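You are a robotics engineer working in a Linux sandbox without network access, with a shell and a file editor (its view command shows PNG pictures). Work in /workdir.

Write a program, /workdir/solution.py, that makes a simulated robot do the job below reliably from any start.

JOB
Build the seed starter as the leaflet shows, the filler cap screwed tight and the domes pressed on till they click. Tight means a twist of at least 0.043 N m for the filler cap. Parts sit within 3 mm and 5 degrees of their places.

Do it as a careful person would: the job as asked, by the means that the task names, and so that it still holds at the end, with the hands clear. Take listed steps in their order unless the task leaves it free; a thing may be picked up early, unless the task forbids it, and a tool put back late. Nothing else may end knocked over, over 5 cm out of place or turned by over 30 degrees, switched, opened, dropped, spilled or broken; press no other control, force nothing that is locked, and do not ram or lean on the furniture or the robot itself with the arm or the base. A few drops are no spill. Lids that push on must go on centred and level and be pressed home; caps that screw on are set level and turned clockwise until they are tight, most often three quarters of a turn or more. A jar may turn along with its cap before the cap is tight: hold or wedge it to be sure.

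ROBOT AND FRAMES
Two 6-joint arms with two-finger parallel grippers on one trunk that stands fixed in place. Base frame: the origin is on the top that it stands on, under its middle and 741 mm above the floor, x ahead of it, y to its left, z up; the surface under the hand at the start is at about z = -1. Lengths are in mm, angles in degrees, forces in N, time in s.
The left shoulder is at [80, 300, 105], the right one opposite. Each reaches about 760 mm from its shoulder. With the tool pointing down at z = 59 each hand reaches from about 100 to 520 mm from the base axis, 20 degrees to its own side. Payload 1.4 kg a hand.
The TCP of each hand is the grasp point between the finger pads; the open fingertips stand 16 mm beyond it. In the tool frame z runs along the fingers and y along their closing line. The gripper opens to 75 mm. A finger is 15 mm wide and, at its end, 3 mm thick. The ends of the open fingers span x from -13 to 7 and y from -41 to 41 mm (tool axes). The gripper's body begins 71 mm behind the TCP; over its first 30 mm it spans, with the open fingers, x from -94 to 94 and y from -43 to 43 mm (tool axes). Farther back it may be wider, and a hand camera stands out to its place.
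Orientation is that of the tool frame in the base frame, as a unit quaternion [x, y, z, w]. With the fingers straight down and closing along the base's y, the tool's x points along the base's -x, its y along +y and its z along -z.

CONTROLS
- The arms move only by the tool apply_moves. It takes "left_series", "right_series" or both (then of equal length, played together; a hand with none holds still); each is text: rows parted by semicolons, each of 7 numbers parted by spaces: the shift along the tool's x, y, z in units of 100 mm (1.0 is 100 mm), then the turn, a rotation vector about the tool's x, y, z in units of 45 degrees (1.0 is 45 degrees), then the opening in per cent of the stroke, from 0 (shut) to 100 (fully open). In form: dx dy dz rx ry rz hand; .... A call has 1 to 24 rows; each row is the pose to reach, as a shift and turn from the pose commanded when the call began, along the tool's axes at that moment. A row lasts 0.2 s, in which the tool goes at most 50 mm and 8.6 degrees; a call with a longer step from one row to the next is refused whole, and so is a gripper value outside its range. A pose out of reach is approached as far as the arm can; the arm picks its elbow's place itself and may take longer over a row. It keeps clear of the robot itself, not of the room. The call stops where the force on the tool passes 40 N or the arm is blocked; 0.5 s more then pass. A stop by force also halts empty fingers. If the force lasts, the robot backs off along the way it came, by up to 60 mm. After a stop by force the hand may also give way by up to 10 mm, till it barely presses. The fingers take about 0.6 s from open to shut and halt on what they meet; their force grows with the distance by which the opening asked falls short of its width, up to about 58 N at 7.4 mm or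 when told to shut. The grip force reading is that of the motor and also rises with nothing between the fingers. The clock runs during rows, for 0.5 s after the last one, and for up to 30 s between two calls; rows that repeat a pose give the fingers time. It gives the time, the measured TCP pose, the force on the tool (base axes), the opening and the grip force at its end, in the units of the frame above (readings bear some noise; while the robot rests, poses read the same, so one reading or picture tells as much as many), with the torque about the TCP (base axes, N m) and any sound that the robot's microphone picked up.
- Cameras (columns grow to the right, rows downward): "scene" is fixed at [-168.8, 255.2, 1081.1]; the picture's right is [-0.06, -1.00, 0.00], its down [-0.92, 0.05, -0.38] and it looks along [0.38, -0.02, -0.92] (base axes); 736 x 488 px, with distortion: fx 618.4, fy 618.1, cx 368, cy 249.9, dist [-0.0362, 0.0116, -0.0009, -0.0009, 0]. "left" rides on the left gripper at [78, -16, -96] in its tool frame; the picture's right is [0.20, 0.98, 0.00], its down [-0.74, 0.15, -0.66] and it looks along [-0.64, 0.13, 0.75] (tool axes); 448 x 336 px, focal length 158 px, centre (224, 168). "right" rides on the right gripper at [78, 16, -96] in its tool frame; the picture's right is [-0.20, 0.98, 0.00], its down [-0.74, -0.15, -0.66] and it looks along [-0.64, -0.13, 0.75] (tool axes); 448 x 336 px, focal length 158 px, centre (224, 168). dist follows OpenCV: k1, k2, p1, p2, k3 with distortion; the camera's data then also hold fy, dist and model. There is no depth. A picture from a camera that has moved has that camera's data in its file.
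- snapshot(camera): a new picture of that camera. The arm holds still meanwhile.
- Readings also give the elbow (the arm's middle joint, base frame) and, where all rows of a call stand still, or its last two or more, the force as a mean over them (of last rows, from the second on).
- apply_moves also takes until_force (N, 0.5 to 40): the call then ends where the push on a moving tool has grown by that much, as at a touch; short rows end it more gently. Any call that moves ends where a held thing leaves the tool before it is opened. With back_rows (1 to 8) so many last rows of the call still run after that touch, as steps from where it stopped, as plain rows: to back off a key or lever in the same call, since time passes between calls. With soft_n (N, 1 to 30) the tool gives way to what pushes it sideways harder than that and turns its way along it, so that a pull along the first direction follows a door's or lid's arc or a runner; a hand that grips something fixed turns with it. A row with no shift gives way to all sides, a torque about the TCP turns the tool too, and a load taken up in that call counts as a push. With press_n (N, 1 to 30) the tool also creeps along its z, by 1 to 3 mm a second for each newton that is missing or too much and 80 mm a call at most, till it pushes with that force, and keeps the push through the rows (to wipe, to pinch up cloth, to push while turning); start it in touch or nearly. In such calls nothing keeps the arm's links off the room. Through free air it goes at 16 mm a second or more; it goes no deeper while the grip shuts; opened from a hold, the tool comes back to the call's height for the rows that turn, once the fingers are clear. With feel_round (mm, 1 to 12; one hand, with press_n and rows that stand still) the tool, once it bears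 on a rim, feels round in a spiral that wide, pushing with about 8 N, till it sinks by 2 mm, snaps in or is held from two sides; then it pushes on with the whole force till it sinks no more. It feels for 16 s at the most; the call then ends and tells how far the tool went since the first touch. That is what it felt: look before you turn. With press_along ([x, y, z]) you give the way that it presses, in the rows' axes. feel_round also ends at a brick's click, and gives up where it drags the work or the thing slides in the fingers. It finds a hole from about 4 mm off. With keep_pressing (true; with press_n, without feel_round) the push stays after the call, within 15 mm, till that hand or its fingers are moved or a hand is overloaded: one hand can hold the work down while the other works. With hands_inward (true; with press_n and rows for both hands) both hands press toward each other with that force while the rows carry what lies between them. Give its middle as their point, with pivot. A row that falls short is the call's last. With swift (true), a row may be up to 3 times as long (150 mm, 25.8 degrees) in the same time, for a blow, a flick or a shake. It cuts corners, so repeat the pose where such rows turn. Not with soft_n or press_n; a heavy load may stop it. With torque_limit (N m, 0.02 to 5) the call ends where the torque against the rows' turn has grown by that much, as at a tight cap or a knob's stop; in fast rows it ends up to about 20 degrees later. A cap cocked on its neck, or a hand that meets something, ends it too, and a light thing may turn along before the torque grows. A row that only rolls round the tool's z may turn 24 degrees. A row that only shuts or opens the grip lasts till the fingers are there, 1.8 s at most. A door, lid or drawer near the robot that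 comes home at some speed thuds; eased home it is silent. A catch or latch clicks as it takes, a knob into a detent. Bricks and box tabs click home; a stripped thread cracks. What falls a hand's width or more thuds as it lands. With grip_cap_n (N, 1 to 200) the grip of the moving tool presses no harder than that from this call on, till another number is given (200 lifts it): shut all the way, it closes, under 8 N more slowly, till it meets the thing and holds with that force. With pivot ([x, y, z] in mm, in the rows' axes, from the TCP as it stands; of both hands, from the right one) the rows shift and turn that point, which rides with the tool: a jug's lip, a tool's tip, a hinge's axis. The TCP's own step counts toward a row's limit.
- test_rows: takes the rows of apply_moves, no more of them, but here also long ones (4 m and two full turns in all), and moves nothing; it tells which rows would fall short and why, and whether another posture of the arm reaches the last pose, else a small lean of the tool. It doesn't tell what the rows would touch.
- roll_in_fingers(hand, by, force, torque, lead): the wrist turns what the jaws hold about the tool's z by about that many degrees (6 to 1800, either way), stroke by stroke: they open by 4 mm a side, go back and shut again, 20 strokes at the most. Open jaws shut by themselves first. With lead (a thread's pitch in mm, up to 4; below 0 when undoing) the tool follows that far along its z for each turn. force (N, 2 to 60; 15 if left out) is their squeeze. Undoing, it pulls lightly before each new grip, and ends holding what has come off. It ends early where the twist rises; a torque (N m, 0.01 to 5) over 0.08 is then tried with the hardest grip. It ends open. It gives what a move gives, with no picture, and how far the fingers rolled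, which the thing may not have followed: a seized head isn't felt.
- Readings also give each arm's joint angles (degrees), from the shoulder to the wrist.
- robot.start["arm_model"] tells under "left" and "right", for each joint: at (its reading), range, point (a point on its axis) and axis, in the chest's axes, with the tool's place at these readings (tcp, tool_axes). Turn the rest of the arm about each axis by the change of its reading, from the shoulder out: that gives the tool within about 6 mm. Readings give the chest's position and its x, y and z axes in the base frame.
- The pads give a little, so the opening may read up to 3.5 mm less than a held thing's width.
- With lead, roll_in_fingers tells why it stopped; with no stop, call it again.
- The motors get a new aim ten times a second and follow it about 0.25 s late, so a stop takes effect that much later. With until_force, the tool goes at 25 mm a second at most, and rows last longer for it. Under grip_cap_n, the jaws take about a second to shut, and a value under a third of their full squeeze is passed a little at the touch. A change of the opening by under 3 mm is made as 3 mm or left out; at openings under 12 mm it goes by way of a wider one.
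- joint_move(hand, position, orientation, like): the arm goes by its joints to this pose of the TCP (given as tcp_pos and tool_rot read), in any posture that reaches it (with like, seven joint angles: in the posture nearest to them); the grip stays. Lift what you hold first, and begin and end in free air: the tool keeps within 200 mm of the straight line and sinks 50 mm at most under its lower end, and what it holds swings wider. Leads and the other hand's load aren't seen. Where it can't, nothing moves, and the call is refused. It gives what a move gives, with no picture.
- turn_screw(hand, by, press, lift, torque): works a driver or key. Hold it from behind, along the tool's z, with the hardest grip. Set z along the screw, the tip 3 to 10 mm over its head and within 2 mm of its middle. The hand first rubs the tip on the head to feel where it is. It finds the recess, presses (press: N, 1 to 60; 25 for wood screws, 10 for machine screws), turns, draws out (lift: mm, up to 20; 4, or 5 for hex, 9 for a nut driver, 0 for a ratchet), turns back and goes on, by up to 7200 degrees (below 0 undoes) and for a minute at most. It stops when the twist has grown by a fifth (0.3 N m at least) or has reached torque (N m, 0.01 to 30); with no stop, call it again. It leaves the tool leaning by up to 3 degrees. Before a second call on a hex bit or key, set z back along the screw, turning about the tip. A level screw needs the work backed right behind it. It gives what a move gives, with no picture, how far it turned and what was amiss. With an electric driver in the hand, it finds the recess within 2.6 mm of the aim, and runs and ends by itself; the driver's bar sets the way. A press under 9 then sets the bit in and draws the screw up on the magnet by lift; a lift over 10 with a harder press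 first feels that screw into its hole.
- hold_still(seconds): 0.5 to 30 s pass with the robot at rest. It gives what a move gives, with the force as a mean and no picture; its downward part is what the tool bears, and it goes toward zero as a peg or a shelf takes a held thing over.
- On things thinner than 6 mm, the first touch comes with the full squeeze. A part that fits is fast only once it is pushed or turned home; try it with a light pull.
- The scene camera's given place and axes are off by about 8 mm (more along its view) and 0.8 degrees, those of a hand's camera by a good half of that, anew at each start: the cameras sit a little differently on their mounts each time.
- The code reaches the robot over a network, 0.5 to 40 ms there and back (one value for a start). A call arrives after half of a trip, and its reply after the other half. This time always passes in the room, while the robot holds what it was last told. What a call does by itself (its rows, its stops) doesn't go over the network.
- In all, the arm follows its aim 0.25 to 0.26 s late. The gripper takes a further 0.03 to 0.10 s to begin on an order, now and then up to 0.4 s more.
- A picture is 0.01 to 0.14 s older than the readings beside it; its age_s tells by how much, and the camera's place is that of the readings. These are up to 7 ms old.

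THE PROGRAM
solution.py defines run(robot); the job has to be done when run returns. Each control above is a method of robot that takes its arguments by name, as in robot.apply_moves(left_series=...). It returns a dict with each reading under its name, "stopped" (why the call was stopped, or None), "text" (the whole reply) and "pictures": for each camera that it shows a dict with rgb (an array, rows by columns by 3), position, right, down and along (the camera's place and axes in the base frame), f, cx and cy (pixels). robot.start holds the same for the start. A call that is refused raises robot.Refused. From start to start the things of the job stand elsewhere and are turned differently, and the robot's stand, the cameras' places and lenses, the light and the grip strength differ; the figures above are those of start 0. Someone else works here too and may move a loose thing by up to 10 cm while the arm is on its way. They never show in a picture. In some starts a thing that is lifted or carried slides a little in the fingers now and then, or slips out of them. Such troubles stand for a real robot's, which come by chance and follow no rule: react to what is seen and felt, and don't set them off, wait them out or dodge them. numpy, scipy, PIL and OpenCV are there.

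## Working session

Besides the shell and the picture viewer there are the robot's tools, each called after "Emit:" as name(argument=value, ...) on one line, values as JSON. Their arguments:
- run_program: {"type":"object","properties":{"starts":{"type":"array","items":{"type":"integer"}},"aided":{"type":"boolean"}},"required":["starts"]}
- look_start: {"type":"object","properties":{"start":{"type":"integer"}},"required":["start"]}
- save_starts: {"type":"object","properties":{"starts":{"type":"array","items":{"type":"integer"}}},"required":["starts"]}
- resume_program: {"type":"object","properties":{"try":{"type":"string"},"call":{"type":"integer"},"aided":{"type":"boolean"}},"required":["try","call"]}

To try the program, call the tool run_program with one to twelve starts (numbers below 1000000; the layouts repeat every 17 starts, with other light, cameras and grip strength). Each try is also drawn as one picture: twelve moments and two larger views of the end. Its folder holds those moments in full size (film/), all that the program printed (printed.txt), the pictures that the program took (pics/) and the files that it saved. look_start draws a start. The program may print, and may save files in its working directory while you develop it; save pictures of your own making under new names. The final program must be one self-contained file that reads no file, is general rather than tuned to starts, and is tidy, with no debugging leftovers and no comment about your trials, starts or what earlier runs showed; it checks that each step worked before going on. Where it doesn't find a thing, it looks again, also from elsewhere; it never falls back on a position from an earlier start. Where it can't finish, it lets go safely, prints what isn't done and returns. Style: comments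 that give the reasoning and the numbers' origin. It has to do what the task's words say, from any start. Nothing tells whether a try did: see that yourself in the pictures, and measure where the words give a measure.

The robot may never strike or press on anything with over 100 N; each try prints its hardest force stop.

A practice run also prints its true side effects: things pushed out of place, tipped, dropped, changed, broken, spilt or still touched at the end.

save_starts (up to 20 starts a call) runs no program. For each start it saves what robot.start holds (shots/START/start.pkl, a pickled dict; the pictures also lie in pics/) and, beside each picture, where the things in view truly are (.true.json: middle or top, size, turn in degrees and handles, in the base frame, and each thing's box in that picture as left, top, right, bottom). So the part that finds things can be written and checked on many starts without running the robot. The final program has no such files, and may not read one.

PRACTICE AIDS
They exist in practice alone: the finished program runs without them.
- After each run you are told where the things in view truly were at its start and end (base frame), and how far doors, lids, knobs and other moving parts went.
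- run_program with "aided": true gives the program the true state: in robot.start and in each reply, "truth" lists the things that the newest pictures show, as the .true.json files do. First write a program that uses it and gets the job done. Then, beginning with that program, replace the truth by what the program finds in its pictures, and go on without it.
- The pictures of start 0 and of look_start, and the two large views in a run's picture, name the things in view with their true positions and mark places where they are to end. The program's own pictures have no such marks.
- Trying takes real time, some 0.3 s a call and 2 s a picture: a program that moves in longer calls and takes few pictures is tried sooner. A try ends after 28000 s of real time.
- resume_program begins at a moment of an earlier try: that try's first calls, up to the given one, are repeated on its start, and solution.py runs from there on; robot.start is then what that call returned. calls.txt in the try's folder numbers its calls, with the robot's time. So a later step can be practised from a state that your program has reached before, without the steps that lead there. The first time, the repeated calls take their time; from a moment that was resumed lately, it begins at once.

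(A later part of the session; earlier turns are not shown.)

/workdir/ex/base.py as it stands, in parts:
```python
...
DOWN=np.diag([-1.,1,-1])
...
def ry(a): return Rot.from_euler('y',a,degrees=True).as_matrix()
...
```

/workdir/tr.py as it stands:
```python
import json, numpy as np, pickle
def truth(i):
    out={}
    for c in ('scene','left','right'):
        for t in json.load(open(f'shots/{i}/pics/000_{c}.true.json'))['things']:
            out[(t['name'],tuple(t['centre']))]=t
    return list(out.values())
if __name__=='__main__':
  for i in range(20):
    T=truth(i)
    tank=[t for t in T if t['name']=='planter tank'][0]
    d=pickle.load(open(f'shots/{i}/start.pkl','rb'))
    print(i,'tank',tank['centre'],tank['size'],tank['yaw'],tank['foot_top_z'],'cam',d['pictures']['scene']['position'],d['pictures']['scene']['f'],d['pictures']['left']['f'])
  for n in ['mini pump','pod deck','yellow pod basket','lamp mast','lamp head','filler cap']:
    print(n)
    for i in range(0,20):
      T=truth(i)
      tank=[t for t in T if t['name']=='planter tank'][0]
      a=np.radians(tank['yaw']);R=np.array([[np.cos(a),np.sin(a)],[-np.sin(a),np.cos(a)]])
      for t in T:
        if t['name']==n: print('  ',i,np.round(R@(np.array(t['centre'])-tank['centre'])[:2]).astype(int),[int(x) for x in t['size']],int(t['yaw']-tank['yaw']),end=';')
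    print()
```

Emit:
run_program(starts=[12], aided=true)

```text
start 12: the program ran to its end; ended at 11 s after 15 calls; force stops 0; side effects: none; picture: runs/003_start12/film.png
truly, at the start (base frame, mm): mini pump middle [188.0, 602.0, 36.0], turned -87.0 degrees; pod deck middle [210.0, 424.0, 21.0], turned -87.0 degrees; yellow pod basket middle [209.0, 249.0, 34.0], turned -87.0 degrees; peat pellet middle [298.0, 254.0, 34.0], turned -87.0 degrees; purple pod basket middle [212.0, 186.0, 34.0], turned -87.0 degrees; peat pellet middle [302.0, 192.0, 34.0], turned -87.0 degrees; peat pellet middle [305.0, 129.0, 34.0], turned -87.0 degrees; lamp mast middle [377.0, 613.0, 101.0], turned -87.0 degrees; lamp head middle [277.0, 696.0, 19.0], turned -177.0 degrees; filler cap middle [273.0, 607.0, 13.0], turned -87.0 degrees; pod dome middle [388.0, 259.0, 21.0], turned -87.0 degrees; pod dome middle [391.0, 197.0, 21.0], turned -87.0 degrees; pod dome middle [395.0, 134.0, 21.0], turned -87.0 degrees; planter tank middle [356.0, 432.0, 42.0], turned -87.0 degrees; potting board middle [293.0, 429.0, 22.0], turned -87.0 degrees; linen napkin middle [344.0, -91.0, 14.0], its own corners [[364.0, -75.0, -2.0], [387.0, -171.0, 1.0], [407.0, -165.0, 19.0], [349.0, 43.0, -2.0]], 28% lying open
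truly, at the end (base frame, mm): mini pump middle [188.0, 604.0, 36.0], turned -87.0 degrees; pod deck middle [210.0, 425.0, 21.0], turned -87.0 degrees; yellow pod basket middle [209.0, 250.0, 34.0], turned -87.0 degrees; peat pellet middle [298.0, 256.0, 34.0], turned -87.0 degrees; purple pod basket middle [213.0, 188.0, 34.0], turned -87.0 degrees; peat pellet middle [302.0, 194.0, 34.0], turned -87.0 degrees; orange pod basket middle [216.0, 126.0, 34.0], turned -87.0 degrees; peat pellet middle [306.0, 131.0, 34.0], turned -87.0 degrees; lamp mast middle [377.0, 615.0, 101.0], turned -87.0 degrees; lamp head middle [277.0, 697.0, 19.0], turned -177.0 degrees; filler cap middle [273.0, 609.0, 13.0], turned -87.0 degrees; pod dome middle [388.0, 261.0, 21.0], turned -87.0 degrees; pod dome middle [392.0, 199.0, 21.0], turned -87.0 degrees; pod dome middle [395.0, 136.0, 21.0], turned -87.0 degrees; linen napkin middle [344.0, -91.0, 14.0], its own corners [[364.0, -75.0, -2.0], [387.0, -171.0, 1.0], [407.0, -165.0, 19.0], [349.0, 43.0, -2.0]], 28% lying open; guest tray leaflet middle [593.0, -105.0, 130.0], turned -87.0 degrees
2.0]
left_moment: [-0.01, -0.12, 0.04]
left_finger_gap: 74.9
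left_grasp_force: 0.1
left_joint angles: [-5.0, 21.2, 0.0, 72.7, 86.0, 89.1, -3.4]
left_elbow: [175.0, 310.0, 350.9]
left hand out of reach, approached as far as the arm can: row 2 (row 2: joint 4 at its end (1 is at the shoulder); short by 11.0 mm and 0.0 degrees)
right_tcp_pos: [398.3, -293.3, 122.5]
right_tool_rot: [-0.001, 1.0, 0.009, -0.006]
right_force: [0.1, 0.2, 0.2]
right_moment: [0.01, 0.01, -0.02]
right_finger_gap: 74.9
right_grasp_force: 0.1
right_joint angles: [0.6, 25.5, 0.0, 74.0, 81.2, 89.0, 0.4]
right_elbow: [194.0, -299.0, 343.0]
left joints allow a turn about the tool's z of: [120.0, -130.0]
chest position: [-0.1, 0.0, 105.1]
chest axes: [[1.0, 0.0, 0.0], [0.0, 1.0, 0.0], [0.0, 0.0, 1.0]]
dict_keys(['stopped', 'text', 'clock', 'left_tcp_pos', 'left_tool_rot', 'left_force', 'left_moment', 'left_finger_gap', 'left_grasp_force', 'left_joint angles', 'left_elbow', 'left hand out of reach, approached as far as the arm can', 'right_tcp_pos', 'right_tool_rot', 'right_force', 'right_moment', 'right_finger_gap', 'right_grasp_force', 'right_joint angles', 'right_elbow', "left joints allow a turn about the tool's z of", 'chest position', 'chest axes', 'truth', 'pictures'])
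taken
dict_keys(['stopped', 'text', 'taken', 'truth', 'pictures'])
go [450. 560. 250.] err [ 40.9 -68.5 -98.8] [-0.9  1.3  1.6] F [3.5, 2.2, 1.9] [-0.05, 0.13, 0.03] gap 74.9 q [-30.6, 10.5, 0.0, 100.6, 19.0, 66.4, -17.5] None 3.1 []
go [450. 440. 250.] err [  45.4  -72.8 -102.5] [-0.9  1.3 -2.3] F [4.1, 0.1, 2.8] [0.02, 0.09, -0.04] gap 74.9 q [-12.6, 1.7, 0.0, 111.8, 13.7, 77.6, -8.2] None 4.2 []
go [460. 330. 250.] err [  38.7  -73.5 -103.3] [-0.3  1.6 -2.2] F [-1.3, -0.5, -0.9] [0.06, 0.08, -0.03] gap 74.9 q [6.6, 1.3, 0.0, 112.4, 13.0, 93.4, 2.9] None 5.4 []
go [430. 330. 170.] err [ 39.6 -68.9 -99.9] [ 0.1  2.5 -0.5] F [2.0, 0.9, 1.9] [0.03, 0.08, -0.07] gap 74.9 q [7.2, 1.2, 0.0, 130.4, -3.8, 95.4, 4.1] None 6.5 []
go [420. 440. 170.] err [  42.8  -89.1 -103.4] [-6.3  1.7  2.4] F [2.5, -7.1, -1.1] [0.0, -0.24, 1.03] gap 74.9 q [-11.7, 0.7, 0.0, 132.4, -5.7, 78.8, -0.6] None 7.6 []
go [400. 440. 260.] err [ 51.4 -71.1 -97.2] [-1.  -2.1  0.4] F [0.6, -0.9, -2.3] [-0.03, -0.11, 0.04] gap 74.9 q [-14.3, -10.3, 0.0, 121.8, 12.2, 77.8, -6.9] None 8.8 []
go [300. 100. 260.] err [ 60.1 -33.1 -91.9] [-3.3 -7.7  3.4] F [-5.4, 4.7, -4.3] [-0.04, -0.06, -0.03] gap 74.9 q [38.7, 29.5, 0.0, 56.5, 86.1, 92.5, 2.0] None 11.1 []
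```

```bash
cd /workdir; ls runs/003_start12 runs/003_start12/*/; cat runs/003_start12/calls.txt | cut -c1-200; cat > mont.py <<'E'
import sys,cv2,numpy as np
def mont(ims,cols,out,scale=1,labels=None):
    ims=[cv2.imread(i) if isinstance(i,str) else i for i in ims]
    ims=[cv2.resize(i,None,fx=scale,fy=scale,interpolation=cv2.INTER_CUBIC if scale>1 else cv2.INTER_AREA) if scale!=1 else i.copy() for i in ims]
    h=max(i.shape[0] for i in ims); w=max(i.shape[1] for i in ims)
    rows=-(-len(ims)//cols); M=np.zeros((rows*h,cols*w,3),np.uint8)
    for k,i in enumerate(ims):
        if labels is not None: cv2.putText(i,str(labels[k]),(3,14),0,0.5,(0,0,0),3); cv2.putText(i,str(labels[k]),(3,14),0,0.5,(0,255,255),1)
        M[k//cols*h:k//cols*h+i.shape[0],k%cols*w:k%cols*w+i.shape[1]]=i
    cv2.imwrite(out,M)
if __name__=='__main__':
    mont(sys.argv[4:],int(sys.argv[2]),sys.argv[1],float(sys.argv[3]),[a.split('/')[-1][:-4] for a in sys.argv[4:]])
E
python3 mont.py v/a.png 3 1 runs/003_start12/pics/*left.png
```

```text
runs/003_start12:
calls.txt
film
film.png
log.pkl
pics
printed.txt
solution.py

runs/003_start12/film/:
00_0s.png
01_0s.png
02_5s.png
03_5s.png
04_5s.png
05_11s.png
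06_11s.png
07_11s.png
08_11s.png
09_11s.png
10_11s.png
11_11s.png

runs/003_start12/pics/:
000_left.json
000_left.png
000_right.json
000_right.png
000_scene.json
000_scene.png
002_left.json
002_left.png
004_left.json
004_left.png
006_left.json
006_left.png
009_left.json
009_left.png
011_left.json
011_left.png
013_left.json
013_left.png
017_scene.json
017_scene.png
1 1.0 s apply_moves
2 1.0 s snapshot
3 3.1 s apply_moves
4 3.1 s snapshot
5 4.2 s apply_moves
6 4.2 s snapshot
7 5.4 s apply_moves
8 5.4 s snapshot
9 6.5 s apply_moves
10 6.5 s snapshot
11 7.6 s apply_moves
12 7.6 s snapshot
13 8.8 s apply_moves
14 11.1 s apply_moves
15 11.1 s snapshot
```

View /workdir/v/a.png

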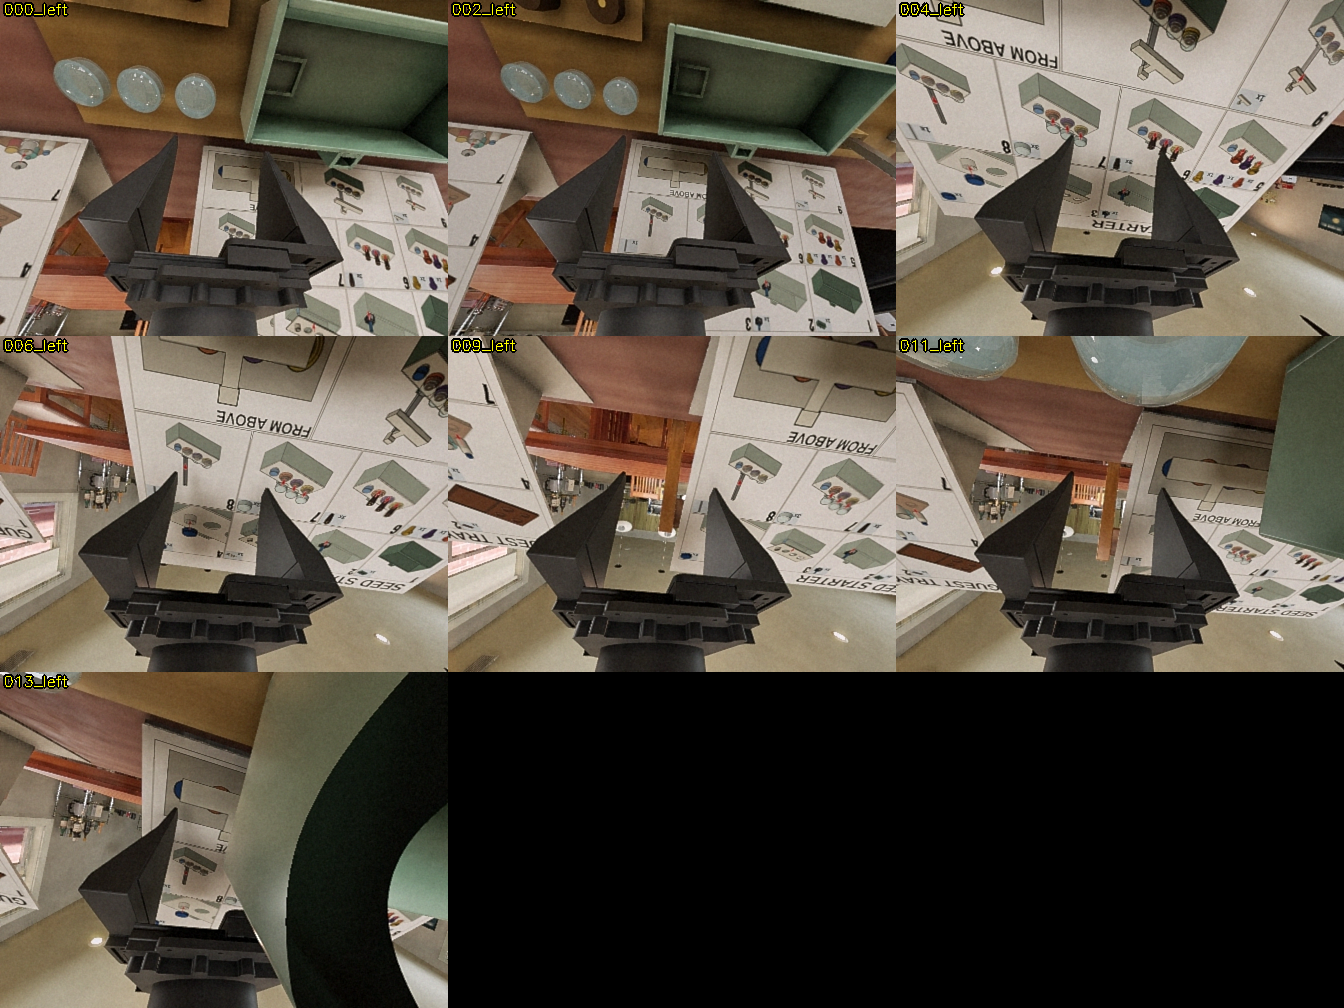

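View /workdir/runs/003_start12/film.png

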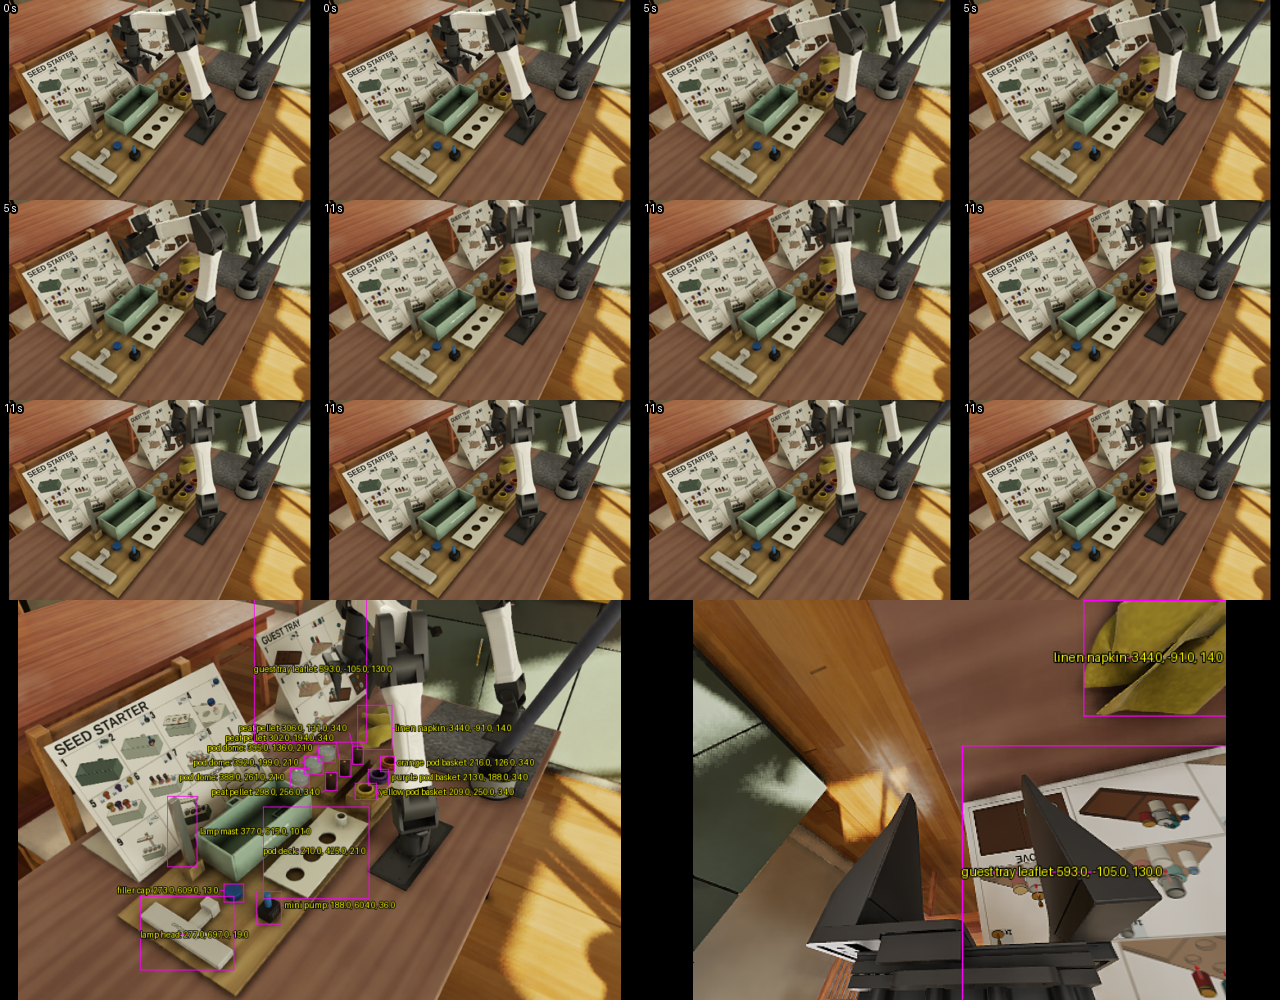

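```bash
cd /workdir; cat > kin.py <<'E'
import numpy as np, pickle
from scipy.spatial.transform import Rotation as Rot
def rv(w):
    t=np.linalg.norm(w)
    K=np.array([[0,-w[2],w[1]],[w[2],0,-w[0]],[-w[1],w[0],0]])
    if t<1e-9: return np.eye(3)+K
    return np.eye(3)+np.sin(t)/t*K+(1-np.cos(t))/t**2*K@K
class Kin:
    def __init__(s,start,side):
        m=start['arm_model'][side]; s.idx=[0,1,3,4,5,6]
        c=np.array(start['chest position'])
        s.at=np.array(m['at'])[s.idx]; s.rng=np.array(m['range'])[s.idx]
        s.pt=np.array(m['point'])[s.idx]+c; s.ax=np.array(m['axis'])[s.idx]; s.ax/=np.linalg.norm(s.ax,axis=1)[:,None]
        s.tcp=np.array(m['tcp'])+c; s.R=Rot.from_matrix(np.array(m['tool_axes']).T).as_matrix()
    def fk(s,q,full=False):
        R=np.eye(3);t=np.zeros(3);P=[];A=[]
        for i in range(6):
            P.append(R@s.pt[i]+t);A.append(R@s.ax[i])
            Q=rv(s.ax[i]*np.radians(q[i]-s.at[i]))
            t=t+R@(s.pt[i]-Q@s.pt[i]);R=R@Q
        p=R@s.tcp+t
        if full: return p,R@s.R,np.array(P),np.array(A)
        return p,R@s.R
    def jac(s,q):
        p,R,P,A=s.fk(q,True)
        return p,R,np.vstack([np.cross(A,p-P).T,A.T])
    def ik(s,p,R,q=None):
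        q=s.at.copy() if q is None else np.array(q,float)
        for it in range(100):
            p0,R0,J=s.jac(q)
            e=np.r_[p-p0,200*Rot.from_matrix(R@R0.T).as_rotvec()]
            if np.linalg.norm(e)<0.01: return q
            J[3:]*=200
            d=np.degrees(np.linalg.solve(J.T@J+np.eye(6)*4,J.T@e))
            q=q+d*min(1,15/np.abs(d).max())
        return q*np.nan
    def margin(s,q): return np.nan_to_num(min((q-s.rng[:,0]).min(),(s.rng[:,1]-q).min()),nan=-99)
E
cat > t.py <<'E'
from kin import *
import sys; sys.path.insert(0,'ex'); from base import *
np.set_printoptions(precision=1,suppress=True,linewidth=200)
st=pickle.load(open('shots/12/start.pkl','rb')); K=Kin(st,'left')
print(K.fk(np.array([0,0,90,90,90,0.]),True))
L=pickle.load(open('runs/003_start12/log.pkl','rb'))
for l in L:
    if l['kind']=='go':
        o=l['o'];q=np.array(o['left_joint angles'])[K.idx];p,R=K.fk(q);print(p-o['left_tcp_pos'],Rot.from_matrix(R@Rot.from_quat(o['left_tool_rot']).as_matrix().T).as_rotvec(degrees=True))
print(L[1]['o']['truth'][:2], L[1]['o']['pictures']['left'].keys())
for tilt in (-20,-10,0,10,20,30,45):
  print('tilt',tilt,end=': ')
  for r in (100,130,160,200,250,300,350,400,450):
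    zs=[z for z in range(0,450,10) if K.margin(K.ik(np.array([60+r,300,z]),ry(-tilt)@DOWN))>0]
    print(r,(min(zs),max(zs)) if zs else None,end='; ')
  print()
E
python3 t.py
```

```text
(array([280.9, 300. , 188.8]), array([[-1., -0., -0.],
       [-0.,  1.,  0.],
       [ 0.,  0., -1.]]), array([[ 59.9, 300. ,  64.2],
       [ 79.9, 300. , 105.1],
       [ 79.8, 299.9, 369.1],
       [324.9, 299.9, 429.1],
       [364.4, 300.1, 355.1],
       [324.9, 300. , 319.8]]), array([[ 0.,  0., -1.],
       [ 0.,  1.,  0.],
       [ 0.,  1.,  0.],
       [ 0.,  1., -0.],
       [ 1., -0., -0.],
       [ 0., -0.,  1.]]))
[-0.   0.1  0.3] [ 0. -0. -0.]
[-0.1  0.1 -0. ] [ 0.  -0.1 -0. ]
[-0.2 -0.2  0.4] [ 0.1 -0.   0.1]
[-0.1  0.5  0.1] [0.  0.  0.1]
[-0.2 -0.2 -0.5] [-0.   0.1  0. ]
[-0.   0.  -0.1] [-0.   0.  -0.1]
[-0.2 -0.1 -0.1] [ 0. -0. -0.]
[-0.3  0.2 -0.2] [0.1 0.1 0.1]
[{'name': 'mini pump', 'centre': [188.0, 602.0, 36.0], 'size': [34.0, 28.0, 60.0], 'yaw': -87.0, 'tilt': 0, 'foot_top_z': [6.0, 67.0]}, {'name': 'pod deck', 'centre': [210.0, 424.0, 21.0], 'size': [236.0, 104.0, 30.0], 'yaw': -87.0, 'tilt': 0, 'foot_top_z': [6.0, 36.0]}] dict_keys(['position', 'right', 'down', 'along', 'f', 'cx', 'cy', 'age_s', 'rgb'])
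tilt -20: 100 (0, 110); 130 (0, 120); 160 (0, 120); 200 (0, 110); 250 (0, 100); 300 (0, 70); 350 (0, 20); 400 None; 450 None; 
tilt -10: 100 (0, 130); 130 (0, 140); 160 (0, 140); 200 (0, 140); 250 (0, 140); 300 (0, 120); 350 (0, 90); 400 (0, 30); 450 None; 
tilt 0: 100 (0, 140); 130 (0, 160); 160 (0, 170); 200 (0, 170); 250 (0, 170); 300 (0, 160); 350 (0, 140); 400 (0, 110); 450 (0, 50); 
tilt 10: 100 (0, 160); 130 (0, 180); 160 (0, 200); 200 (0, 210); 250 (0, 210); 300 (0, 210); 350 (0, 190); 400 (0, 170); 450 (0, 120); 
tilt 20: 100 (0, 190); 130 (0, 210); 160 (0, 230); 200 (0, 250); 250 (0, 250); 300 (0, 250); 350 (0, 250); 400 (0, 220); 450 (0, 190); 
tilt 30: 100 (0, 220); 130 (0, 250); 160 (0, 270); 200 (0, 290); 250 (0, 300); 300 (0, 300); 350 (0, 300); 400 (0, 280); 450 (0, 250); 
tilt 45: 100 (70, 290); 130 (10, 310); 160 (0, 340); 200 (0, 360); 250 (0, 370); 300 (0, 370); 350 (0, 370); 400 (0, 350); 450 (0, 330); 
```

```bash
cd /workdir; cat > t.py <<'E'
import pickle,numpy as np,cv2
def ray(c,u,v):
    K=np.array([[c['f'],0,c['cx']],[0,c.get('fy',c['f']),c['cy']],[0,0,1]])
    x,y=cv2.undistortPoints(np.array([[[u,v]]],float),K,np.array(c.get('dist',np.zeros(5))))[0,0]
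    return x*c['right']+y*c['down']+c['along']
def hit(c,u,v,z):
    d=ray(c,u,v);return c['position']+d*(z-c['position'][2])/d[2]
st=pickle.load(open('shots/12/start.pkl','rb'));c=st['pictures']['scene']
print(hit(c,148,341,-2),hit(c,31,181,263),hit(c,246,78,263), hit(c,283,300,77),hit(c,233,277,77),hit(c,362,220,77),hit(c,317,203,77))
c=st['pictures']['left'];print(hit(c,204,146,-2))
E
python3 t.py
```

```text
[435.61128326 687.84524662  -2.        ] [564.38925652 705.1980887  263.        ] [563.97767852 289.99671557 263.        ] [264.06457226 545.33031834  77.        ] [363.12497932 554.16859944  77.        ] [284.89389187 314.19612844  77.        ] [383.211508   321.51722004  77.        ]
[465.30059039 271.57087495  -2.        ]
```

```bash
cd /workdir; cat > ex/base.py <<'E'
import numpy as np, cv2, pickle, os, time
from scipy.spatial.transform import Rotation as Rot
DOWN=np.diag([-1.,1,-1])
def rz(a): return Rot.from_euler('z',a,degrees=True).as_matrix()
def ry(a): return Rot.from_euler('y',a,degrees=True).as_matrix()
def rx(a): return Rot.from_euler('x',a,degrees=True).as_matrix()
CAM=np.array([78,-16,-96.])
LOG=[]
np.set_printoptions(precision=1,suppress=True,linewidth=200)
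class Arm:
    def __init__(s,robot,side='left'):
        s.r=robot; s.side=side; s.take(robot.start); s.pc=s.p.copy(); s.Rc=s.R.copy(); s.g=100; s.K=Kin(robot.start,side); s.verbose=True
        LOG.append(dict(kind='start',o=robot.start))
    def take(s,o):
        s.o=o; s.p=np.array(o[s.side+'_tcp_pos']); s.R=Rot.from_quat(o[s.side+'_tool_rot']).as_matrix(); s.q=np.array(o[s.side+'_joint angles'])[[0,1,3,4,5,6]]
    def go(s,p=None,R=None,g=None,step=40,hold=0,joint=False,turn=8,**kw):
        p=s.pc if p is None else np.array(p,float); R=s.Rc if R is None else R
        if g is not None: s.g=g
        q0=s.K.ik(s.pc,s.Rc,s.q); q1=s.K.ik(p,R,q0)
        if s.K.margin(q1)<1: print('UNREACHABLE',p,q1); return None
        d=p-s.pc; w=Rot.from_matrix(s.Rc.T@R).as_rotvec()
        n=int(max(1,np.ceil(np.linalg.norm(d)/step),np.ceil(np.degrees(np.linalg.norm(w))/turn)))
        if joint:
            while True:
                P=[s.K.fk(q0+(q1-q0)*i/n) for i in range(n+1)]
                if all(np.linalg.norm(a[0]-b[0])<step and np.degrees(Rot.from_matrix(a[1].T@b[1]).magnitude())<8 for a,b in zip(P,P[1:])): break
                n+=1
            P=P[1:]
        else: P=[(s.pc+d*i/n,s.Rc@rv(w*i/n)) for i in range(1,n+1)]
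        P+=[P[-1]]*hold
        while P:
            Q,P=P[:24],P[24:]
            rows=[np.r_[s.Rc.T@(a-s.pc)/100,Rot.from_matrix(s.Rc.T@b).as_rotvec(degrees=True)/45,s.g] for a,b in Q]
            o=s.r.apply_moves(**{s.side+'_series':'; '.join(' '.join('%.5f'%x for x in r) for r in rows)},**kw)
            s.pc,s.Rc=Q[-1]; s.take(o)
            LOG.append(dict(kind='go',pc=s.pc,Rc=s.Rc,o=o,kw=kw))
            if o['stopped']: break
        if s.verbose or o['stopped']: s.show('go')
        return o
    def show(s,tag):
        o=s.o
        extra={k:v for k,v in o.items() if not k.startswith(('left_','right_','chest','left joints','right joints')) and k not in('text','truth','pictures','clock','stopped')}
        print(tag,s.pc,'err',s.p-s.pc,Rot.from_matrix(s.R@s.Rc.T).as_rotvec(degrees=True),'F',o[s.side+'_force'],o[s.side+'_moment'],'gap',o[s.side+'_finger_gap'],o[s.side+'_grasp_force'],o['stopped'] or '',o['clock'],extra or '')
    def snap(s,cam=None,tag=''):
        o=s.r.snapshot(camera=cam or s.side); LOG.append(dict(kind='snap',tag=tag,pc=s.pc,Rc=s.Rc,o=o,last=s.o)); return o
def save(): pickle.dump(LOG,open('log.pkl','wb'))
def kitframe(o):
    t=[t for t in o['truth'] if t['name']=='planter tank'][0]
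    s=t['size'][0]/250; R=rz(t['yaw']); c=np.array(t['centre'],float); c[2]=t['foot_top_z'][0]
    return c-R@[0,11.5*s,0],R,s
E
cat > ex/e2.py <<'E'
def run(robot):
    a=Arm(robot)
    a.go([400,300,200],ry(-30)@DOWN,joint=True)
    O=np.array([460,481,-2.]); R=rz(3); n=R@[-np.cos(np.radians(27)),0,np.sin(np.radians(27))]; up=R@[np.sin(np.radians(27)),0,np.cos(np.radians(27))]
    T=R@ry(-65)@DOWN
    for k,h in enumerate((170,85,40)):
        for y in (-150,-50,50,120)[::1 if k%2==0 else -1]:
            if k>0 and y>100: y=70
            c=O+R@[0,y,0]+up*h+n*(130 if k<2 else 170)
            a.go(c-T@CAM,T,joint=True); a.snap()
    a.go([400,200,260],ry(-40)@DOWN,joint=True)
    a.go([300,100,200],rz(-40)@ry(-20)@DOWN,joint=True); a.snap('scene')
    save()
E
cat kin.py ex/base.py ex/e2.py > solution.py
```

```text
(no output)
```

Emit:
run_program(starts=[12], aided=true)

```text
start 12: the program ran to its end; ended at 19 s after 28 calls; force stops 0; side effects: none; picture: runs/004_start12/film.png
truly, at the start (base frame, mm): mini pump middle [188.0, 602.0, 36.0], turned -87.0 degrees; pod deck middle [210.0, 424.0, 21.0], turned -87.0 degrees; yellow pod basket middle [209.0, 249.0, 34.0], turned -87.0 degrees; peat pellet middle [298.0, 254.0, 34.0], turned -87.0 degrees; purple pod basket middle [212.0, 186.0, 34.0], turned -87.0 degrees; peat pellet middle [302.0, 192.0, 34.0], turned -87.0 degrees; peat pellet middle [305.0, 129.0, 34.0], turned -87.0 degrees; lamp mast middle [377.0, 613.0, 101.0], turned -87.0 degrees; lamp head middle [277.0, 696.0, 19.0], turned -177.0 degrees; filler cap middle [273.0, 607.0, 13.0], turned -87.0 degrees; pod dome middle [388.0, 259.0, 21.0], turned -87.0 degrees; pod dome middle [391.0, 197.0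, 21.0], turned -87.0 degrees; pod dome middle [395.0, 134.0, 21.0], turned -87.0 degrees; planter tank middle [356.0, 432.0, 42.0], turned -87.0 degrees; potting board middle [293.0, 429.0, 22.0], turned -87.0 degrees; linen napkin middle [344.0, -91.0, 14.0], its own corners [[364.0, -75.0, -2.0], [387.0, -171.0, 1.0], [407.0, -165.0, 19.0], [349.0, 43.0, -2.0]], 28% lying open
truly, at the end (base frame, mm): mini pump middle [188.0, 602.0, 36.0], turned -87.0 degrees; pod deck middle [210.0, 424.0, 21.0], turned -87.0 degrees; yellow pod basket middle [209.0, 249.0, 34.0], turned -87.0 degrees; peat pellet middle [298.0, 254.0, 34.0], turned -87.0 degrees; purple pod basket middle [212.0, 186.0, 34.0], turned -87.0 degrees; peat pellet middle [302.0, 192.0, 34.0], turned -87.0 degrees; orange pod basket middle [216.0, 124.0, 34.0], turned -87.0 degrees; peat pellet middle [305.0, 129.0, 34.0], turned -87.0 degrees; lamp mast middle [377.0, 613.0, 101.0], turned -87.0 degrees; lamp head middle [277.0, 696.0, 19.0], turned -177.0 degrees; filler cap middle [273.0, 607.0, 13.0], turned -87.0 degrees; pod dome middle [388.0, 259.0, 21.0], turned -87.0 degrees; pod dome middle [391.0, 197.0, 21.0], turned -87.0 degrees; pod dome middle [395.0, 134.0, 21.0], turned -87.0 degrees; linen napkin middle [344.0, -91.0, 14.0], its own corners [[364.0, -75.0, -2.0], [387.0, -171.0, 1.0], [407.0, -165.0, 19.0], [349.0, 43.0, -2.0]], 28% lying open; guest tray leaflet middle [593.0, -105.0, 130.0], turned -87.0 degrees
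go [400. 300. 200.] err [-5.7 -5.2 -0.2] [-1.1  1.9  0.1] F [2.2, 0.6, 3.5] [-0.07, 0.05, 0.01] gap 74.9 0.1  1.4 
go [548.2 351.4 238.6] err [-9.5 -0.   4.8] [-0.5  1.3  1.2] F [-0.1, -0.4, 1.9] [-0.03, 0.12, 0.1] gap 74.9 0.1  2.9 
go [543.  451.3 238.6] err [-5.6  3.3 -0. ] [-0.1  0.1  2.5] F [-4.7, -1.4, -2.2] [-0.05, -0.04, 0.06] gap 74.9 0.0  4.0 
go [537.8 551.2 238.6] err [-2.3  2.4  6. ] [ 0.7 -1.   2.3] F [-4.7, -4.0, -3.1] [0.01, -0.14, 0.0] gap 74.9 0.0  5.1 
go [534.1 621.1 238.6] err [-3.2  4.7  6.9] [ 1.1 -1.   2.3] F [-5.6, -4.5, -3.5] [-0.01, -0.11, 0.03] gap 74.9 0.0  6.0 
go [498.2 569.1 162.9] err [ -5.3  -2.8 -17.6] [-2.9  3.3 -0.3] F [3.3, 3.7, 1.2] [-0.05, 0.04, -0.04] gap 74.9 0.1  7.2 
go [499.2 549.1 162.9] err [ -0.8   0.4 -10.9] [-1.   1.6 -1.1] F [3.8, 3.6, 1.4] [-0.01, 0.09, -0.01] gap 74.9 0.1  7.9 
go [504.4 449.3 162.9] err [-0.4 -2.7 -8.7] [-0.5  1.8 -1.9] F [3.2, 2.6, 0.8] [0.0, 0.12, -0.02] gap 74.9 0.0  9.1 
go [509.7 349.4 162.9] err [ 1.5 -3.8 -7.7] [ 0.2  1.9 -2.1] F [5.3, 0.4, 1.1] [0.03, 0.07, -0.1] gap 74.9 0.2  10.2 
go [453.7 346.5 140.9] err [-0.5 -3.1 -6.7] [ 0.2  2.4 -0.7] F [3.1, -0.8, 0.9] [0.02, 0.06, -0.04] gap 74.9 0.1  11.1 
go [448.5 446.3 140.9] err [-5.2  2.4 -3.8] [-0.4  0.9  2.6] F [-2.5, -1.4, -1.5] [-0.05, -0.01, 0.03] gap 74.9 0.1  12.3 
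go [443.2 546.2 140.9] err [-2.5  2.2  3. ] [ 0.9 -0.5  2.3] F [-2.8, -2.9, -1.4] [0.02, -0.02, 0.07] gap 74.9 0.0  13.4 
go [442.2 566.2 140.9] err [  0.  -10.2   4. ] [-0.3 -0.7  0.1] F [-3.4, -7.0, -0.5] [0.25, 0.02, 0.32] gap 74.9 0.1  14.2 
go [400. 200. 260.] err [ 8.2 -6.5 -9.1] [-0.5  0.1 -2.3] F [-0.8, 1.0, -2.6] [0.0, -0.13, -0.04] gap 74.9 0.1  17.1 
go [300. 100. 200.] err [ 8.6 -1.6 10.3] [-1.7 -2.6  2.2] F [-0.8, -0.7, 0.7] [-0.03, -0.08, 0.03] gap 74.9 0.0  18.8
```

```bash
cd /workdir; cat > t.py <<'E'
from kin import *
import sys; sys.path.insert(0,'ex'); from base import *
from mont import mont
L=[l for l in pickle.load(open('runs/004_start12/log.pkl','rb')) if l['kind']=='snap']
O=np.array([460,481,-2.]); R=rz(3); up=R@[np.sin(np.radians(27)),0,np.cos(np.radians(27))]; ri=R@[0,-1,0]
ims=[]
for l in L[:12]:
    c=l['o']['pictures']['left']; C=np.array([c['right'],c['down'],c['along']])
    d=np.array([0,-90/c['f'],1])@C; n=np.cross(ri,up); P0=c['position']+d*((O-c['position'])@n)/(d@n)
    u,v=np.meshgrid(np.arange(-90,90,.36),np.arange(80,-70,-.36))
    P=(P0+u[...,None]*ri+v[...,None]*up-c['position'])@C.T
    im=cv2.remap(c['rgb'][...,::-1],(P[...,0]/P[...,2]*c['f']+224).astype('f4'),(P[...,1]/P[...,2]*c['f']+168).astype('f4'),cv2.INTER_CUBIC)
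    ims.append(cv2.convertScaleAbs(im,alpha=1.25))
mont([ims[i] for i in (3,2,1,0,4,6,7,9,10)],3,'v/a.png')
E
python3 t.py
```

```text
(no output)
```

View /workdir/v/a.png

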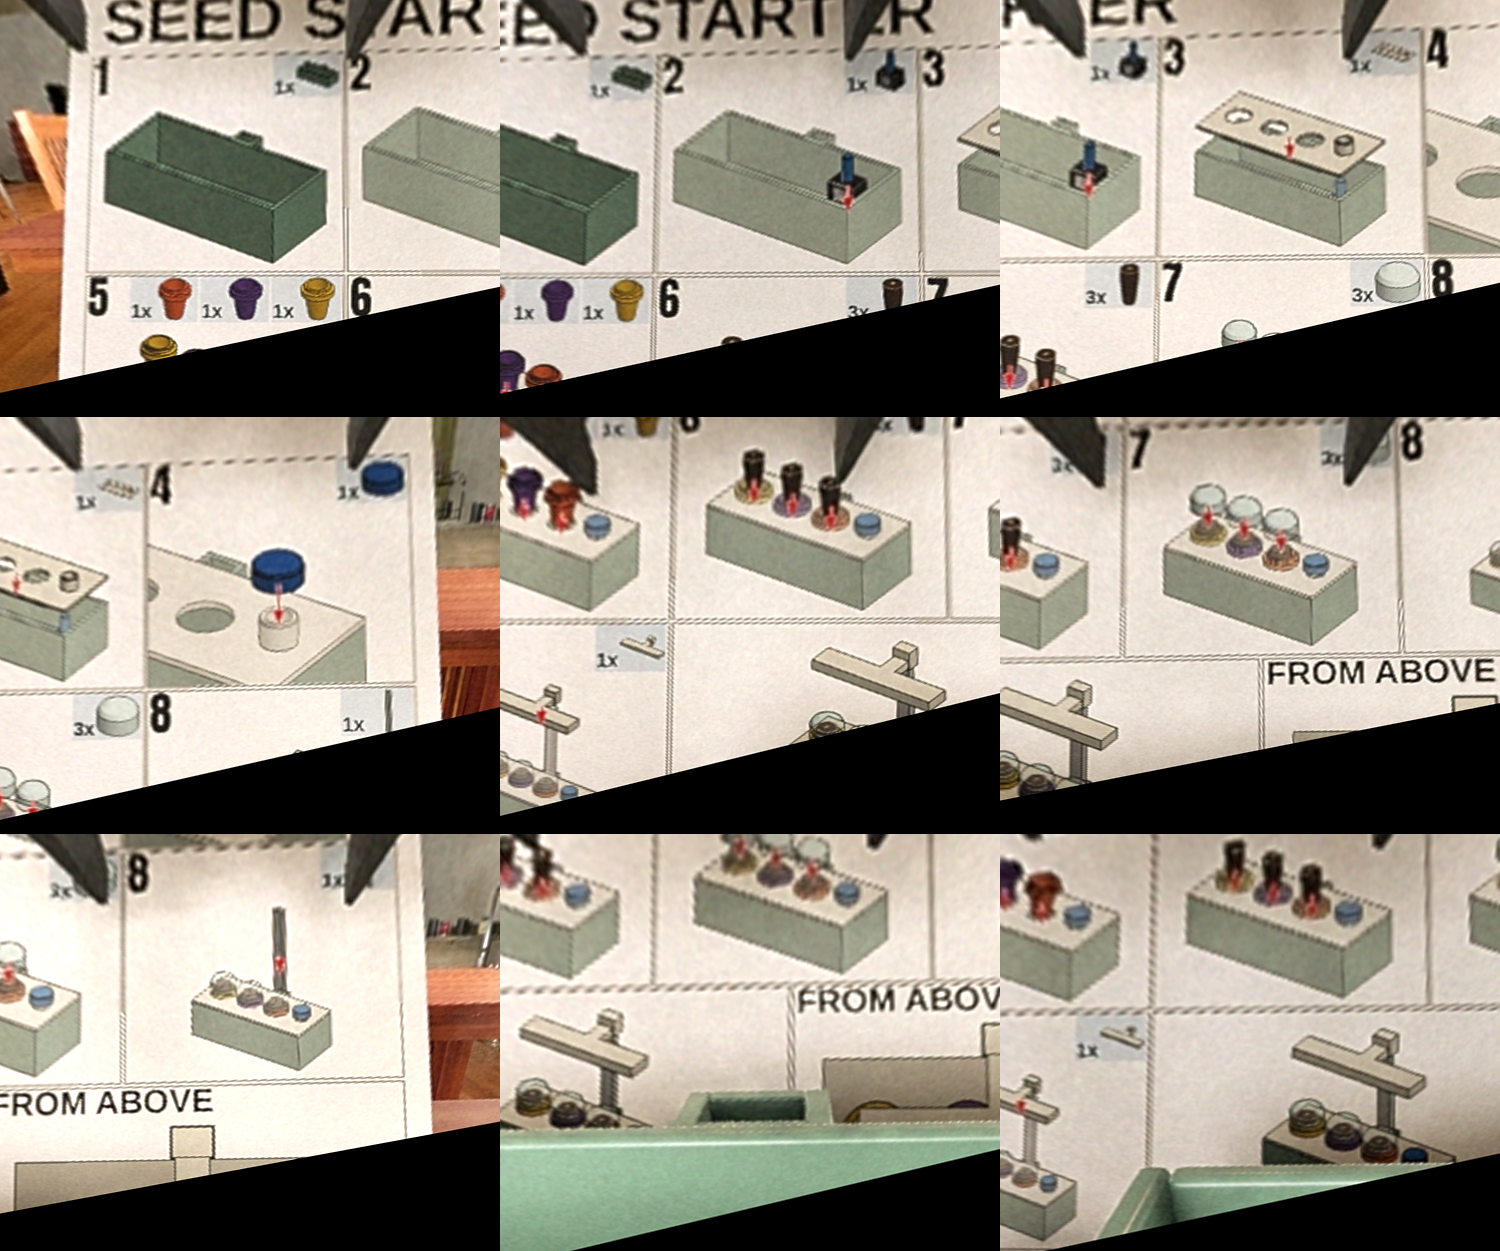

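```bash
cd /workdir; cat > t.py <<'E'
from tr import *
from scipy.optimize import least_squares
np.set_printoptions(precision=2,suppress=True,linewidth=200)
obs=[]
for i in range(20):
    T=truth(i); tank=[t for t in T if t['name']=='planter tank'][0]
    a=np.radians(tank['yaw']);R=np.array([[np.cos(a),np.sin(a)],[-np.sin(a),np.cos(a)]])
    for t in T:
        if 'leaflet' in t['name'] or 'size' not in t or 'yaw' not in t or 'napkin' in t['name'] : continue
        n=t['name']; u=R@(np.array(t['centre'])-tank['centre'])[:2]/tank['size'][0]*240
        if t['tilt']: print('tilt',i,t)
        if set(t)-{'name','centre','size','yaw','tilt','foot_top_z','box'}: print(t)
        if n in('peat pellet','pod dome'): n+=str(int(round((u[0]-177)/64)))
        obs.append((i%17,n,t,u))
names=sorted({o[1] for o in obs}); print(names)
names=[n for n in names if any(k in n for k in('pump','pod','peat','lamp','cap','tank','board'))]
obs=[o for o in obs if o[1] in names]
x0=np.zeros(17*5+len(names)*6)
for i,n,t,u in obs:
    if n=='planter tank': x0[i*5:i*5+5]=[*t['centre'][:2],t['foot_top_z'][0],t['yaw'],t['size'][0]/240]
    k=85+6*names.index(n); x0[k:k+6]=[*u,0,*t['size']]
def res(x):
    r=[]
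    for i,n,t,u in obs:
        cx,cy,cz,yaw,s=x[i*5:i*5+5]; k=85+6*names.index(n); m=x[k:k+6]; a=np.radians(yaw)
        r+=[cx+s*(np.cos(a)*m[0]-np.sin(a)*m[1])-t['centre'][0],cy+s*(np.sin(a)*m[0]+np.cos(a)*m[1])-t['centre'][1],cz+s*(m[2]+m[5]/2)-t['centre'][2],cz+s*m[2]-t['foot_top_z'][0],cz+s*(m[2]+m[5])-t['foot_top_z'][1],*(s*m[3:]-t['size']),((yaw-t['yaw']+45)%90-45)]
    k=85+6*names.index('planter tank'); r+=list(100*(x[k:k+4]-[0,0,0,240]))
    return np.array(r)
S=least_squares(res,x0); x=S.x; print(np.std(S.fun),abs(S.fun).max())
for j,n in enumerate(names): print(n,x[85+6*j:91+6*j])
print(x[:85].reshape(-1,5)); np.save('layouts.npy',x[:85].reshape(-1,5))
E
python3 t.py
```

```text
['filler cap', 'lamp head', 'lamp mast', 'mini pump', 'orange pod basket', 'peat pellet0', 'peat pellet1', 'peat pellet2', 'planter tank', 'pod deck', 'pod dome0', 'pod dome1', 'pod dome2', 'potting board', 'purple pod basket', 'yellow pod basket']
0.26247961885196885 0.732753466622504
filler cap [-182.52  -73.51    0.07   33.54   33.54   14.36]
lamp head [-271.9   -63.6     0.07  191.83   93.36   26.8 ]
lamp mast [-182.11   32.22    0.14   19.36   11.48  191.83]
mini pump [-182.49 -159.88    0.02   34.58   28.75   61.45]
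orange pod basket [ 303.88 -160.55    1.96   48.11   48.11   52.75]
peat pellet0 [177.51 -69.35   0.07  27.18  27.18  55.65]
peat pellet1 [240.77 -69.31   0.07  27.18  27.18  55.65]
peat pellet2 [304.03 -69.53   0.07  27.16  27.16  55.66]
planter tank [ -0.     0.     0.   240.   127.92  72.  ]
pod deck [  -0.12 -148.77    0.03  240.    105.49   30.68]
pod dome0 [177.61  21.95   0.1   47.08  47.08  29.72]
pod dome1 [240.87  21.64   0.1   47.08  47.08  29.72]
pod dome2 [304.29  21.53   0.1   47.08  47.08  29.72]
potting board [ -0.09 -64.1   -8.59 671.5  287.64  49.02]
purple pod basket [ 240.63 -160.63    1.97   48.09   48.09   52.76]
yellow pod basket [ 177.21 -160.47    1.97   48.07   48.07   52.74]
[[363.77 316.43   7.63 -94.11   1.  ]
 [372.94 428.86   7.7  -87.22   1.02]
 [359.85 430.8    2.84 -85.66   1.04]
 [346.17 442.67  -0.28 -82.96   0.99]
 [400.23 316.83   3.17 -96.13   1.04]
 [320.67 383.69   7.62 -85.02   1.  ]
 [360.18 343.78   1.96 -90.85   0.98]
 [343.17 388.73   8.16 -88.72   1.04]
 [358.41 319.95   3.21 -94.33   1.02]
 [349.37 336.09   5.58 -89.1    0.97]
 [342.86 332.61   0.86 -90.17   0.97]
 [348.65 422.46   3.61 -83.76   1.02]
 [355.93 432.21   6.15 -86.62   0.98]
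 [356.93 411.01   6.71 -86.63   1.03]
 [352.75 330.49   6.24 -94.3    1.02]
 [376.77 336.11   8.67 -92.17   1.01]
 [373.93 406.22   3.19 -87.27   1.03]]
```

```bash
cd /workdir; cat > ex/col.py <<'E'
def _grid(x,y,z,n=3): return np.array(np.meshgrid(np.linspace(*x,n),np.linspace(*y,n),np.linspace(*z,n))).reshape(3,-1).T
GP=np.vstack([_grid((-13,7),(-41,41),(-10,16)),_grid((-22,22),(-60,60),(-70,-35)),_grid((-40,40),(-65,65),(-101,-71),4),_grid((60,98),(-36,4),(-120,-76)),_grid((-45,45),(-45,45),(-240,-110),5)])
BOXES=np.array([[-350,350,-205,95,-9,0],[-125,125,-55,78,0,75],[-125,125,-200,-88,0,32],[-208,-172,-170,-140,0,64],[-202,-178,35,55,0,200],[-332,-234,-155,45,0,28],[150,350,-190,-30,0,58],[160,342,9,59,0,31],[-208,-172,-83,-47,0,15]],float)
def clear(p,R,kit,K=None,q=None):
    c,Rk,s=kit; P=((GP@R.T+p)-c)@Rk/s
    d=np.maximum(BOXES[None,:,0::2]-P[:,None],P[:,None]-BOXES[None,:,1::2])
    d=np.linalg.norm(np.maximum(d,0),axis=2).min()
    leaf=np.maximum((112+P[:,2]*0.51-P[:,1])*0.89,P[:,2]-280).min()
    W=GP@R.T+p
    own=(np.hypot(W[:,0]-60,W[:,1]-300)-50).min(); pole=(np.hypot(W[:,0],W[:,1])-70).min()
    return min(d,leaf,own,pole)
def pathclear(K,q0,q1,kit):
    return min(clear(*K.fk(q0+(q1-q0)*t),kit) for t in np.linspace(0,1,max(4,int(abs(q1-q0).max()/2))))
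E
cat > t.py <<'E'
exec(open('kin.py').read()+open('ex/base.py').read()+open('ex/col.py').read())
import sys
n=int(sys.argv[1]); per=int(sys.argv[2])
st=pickle.load(open(f'shots/{n}/start.pkl','rb')); K=Kin(st,'left')
l=np.load('layouts.npy')[n%17]; s=l[4]*.96; Rk=rz(l[3]); kit=(l[:3]-Rk@[0,11.6*s,0],Rk,s)
rng=np.random.default_rng(n)
targets=[(0,66,75),(90,0,60),(-80,0,75),(-190,45,150),(-270,-55,28),(-190,-65,15),(-190,-155,64),(-60,-143,15),(90,-143,32),(185,-155,57),(317,-155,57),(251,-61,58),(251,34,31)]
out=[];q=K.ik(np.array([400,300,200.]),ry(-25)@DOWN); out.append((q,0))
for t in targets:
    T=kit[0]+Rk@t*s; az=np.degrees(np.arctan2(T[1]-300,T[0]-60))
    for roll in np.linspace(-100,100,per)[::1 if len(out)%2 or q[5]<0 else -1]:
        for it in range(3000):
            R=rz(az)@ry(-rng.uniform(-15,45))@rx(rng.uniform(-30,30))@rz(roll*(1-it/3000)+rng.uniform(-15,15))@DOWN
            p=T-R@[rng.uniform(-10,50),rng.uniform(-20,20),rng.uniform(25,60+it/20)]
            if clear(p,R,kit)<22: continue
            q1=K.ik(p,R,[-az,10,90,60,90,0])
            if K.margin(q1)<4: continue
            if pathclear(K,q,q1,kit)<18:
                ok=False
                for j in range(30):
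                    qm=(q+q1)/2+rng.normal(size=6)*[8,10,10,5,5,20]+[0,-15,0,0,0,0]
                    if K.margin(qm)>3 and pathclear(K,q,qm,kit)>=18 and pathclear(K,qm,q1,kit)>=18: ok=True;break
                if not ok: continue
                out.append((qm,0))
            out.append((q1,1));q=q1;break
        else: print('fail',t,roll)
open('ex/e3.py','w').write('PLAN='+repr([(np.round(q,2).tolist(),k) for q,k in out])+'''
def run(robot):
    a=Arm(robot); a.verbose=False
    try:
        for q,k in PLAN:
            o=a.go(*a.K.fk(np.array(q)),joint=True,hold=1)
            if any('reach' in x for x in o) or np.linalg.norm(a.p-a.pc)>25: a.show('!!')
            if k: a.snap()
        for g in (80,60,45,30,15,0):
            a.go(g=g,hold=2); a.snap(tag='fingers')
    finally: save()
''')
print(len(out))
E
time python3 t.py 2 5; cat kin.py ex/base.py ex/e3.py > solution.py; cp t.py plan_views.py
```

```text
81
real	0m2.148s
user	0m2.208s
sys	0m0.052s
```

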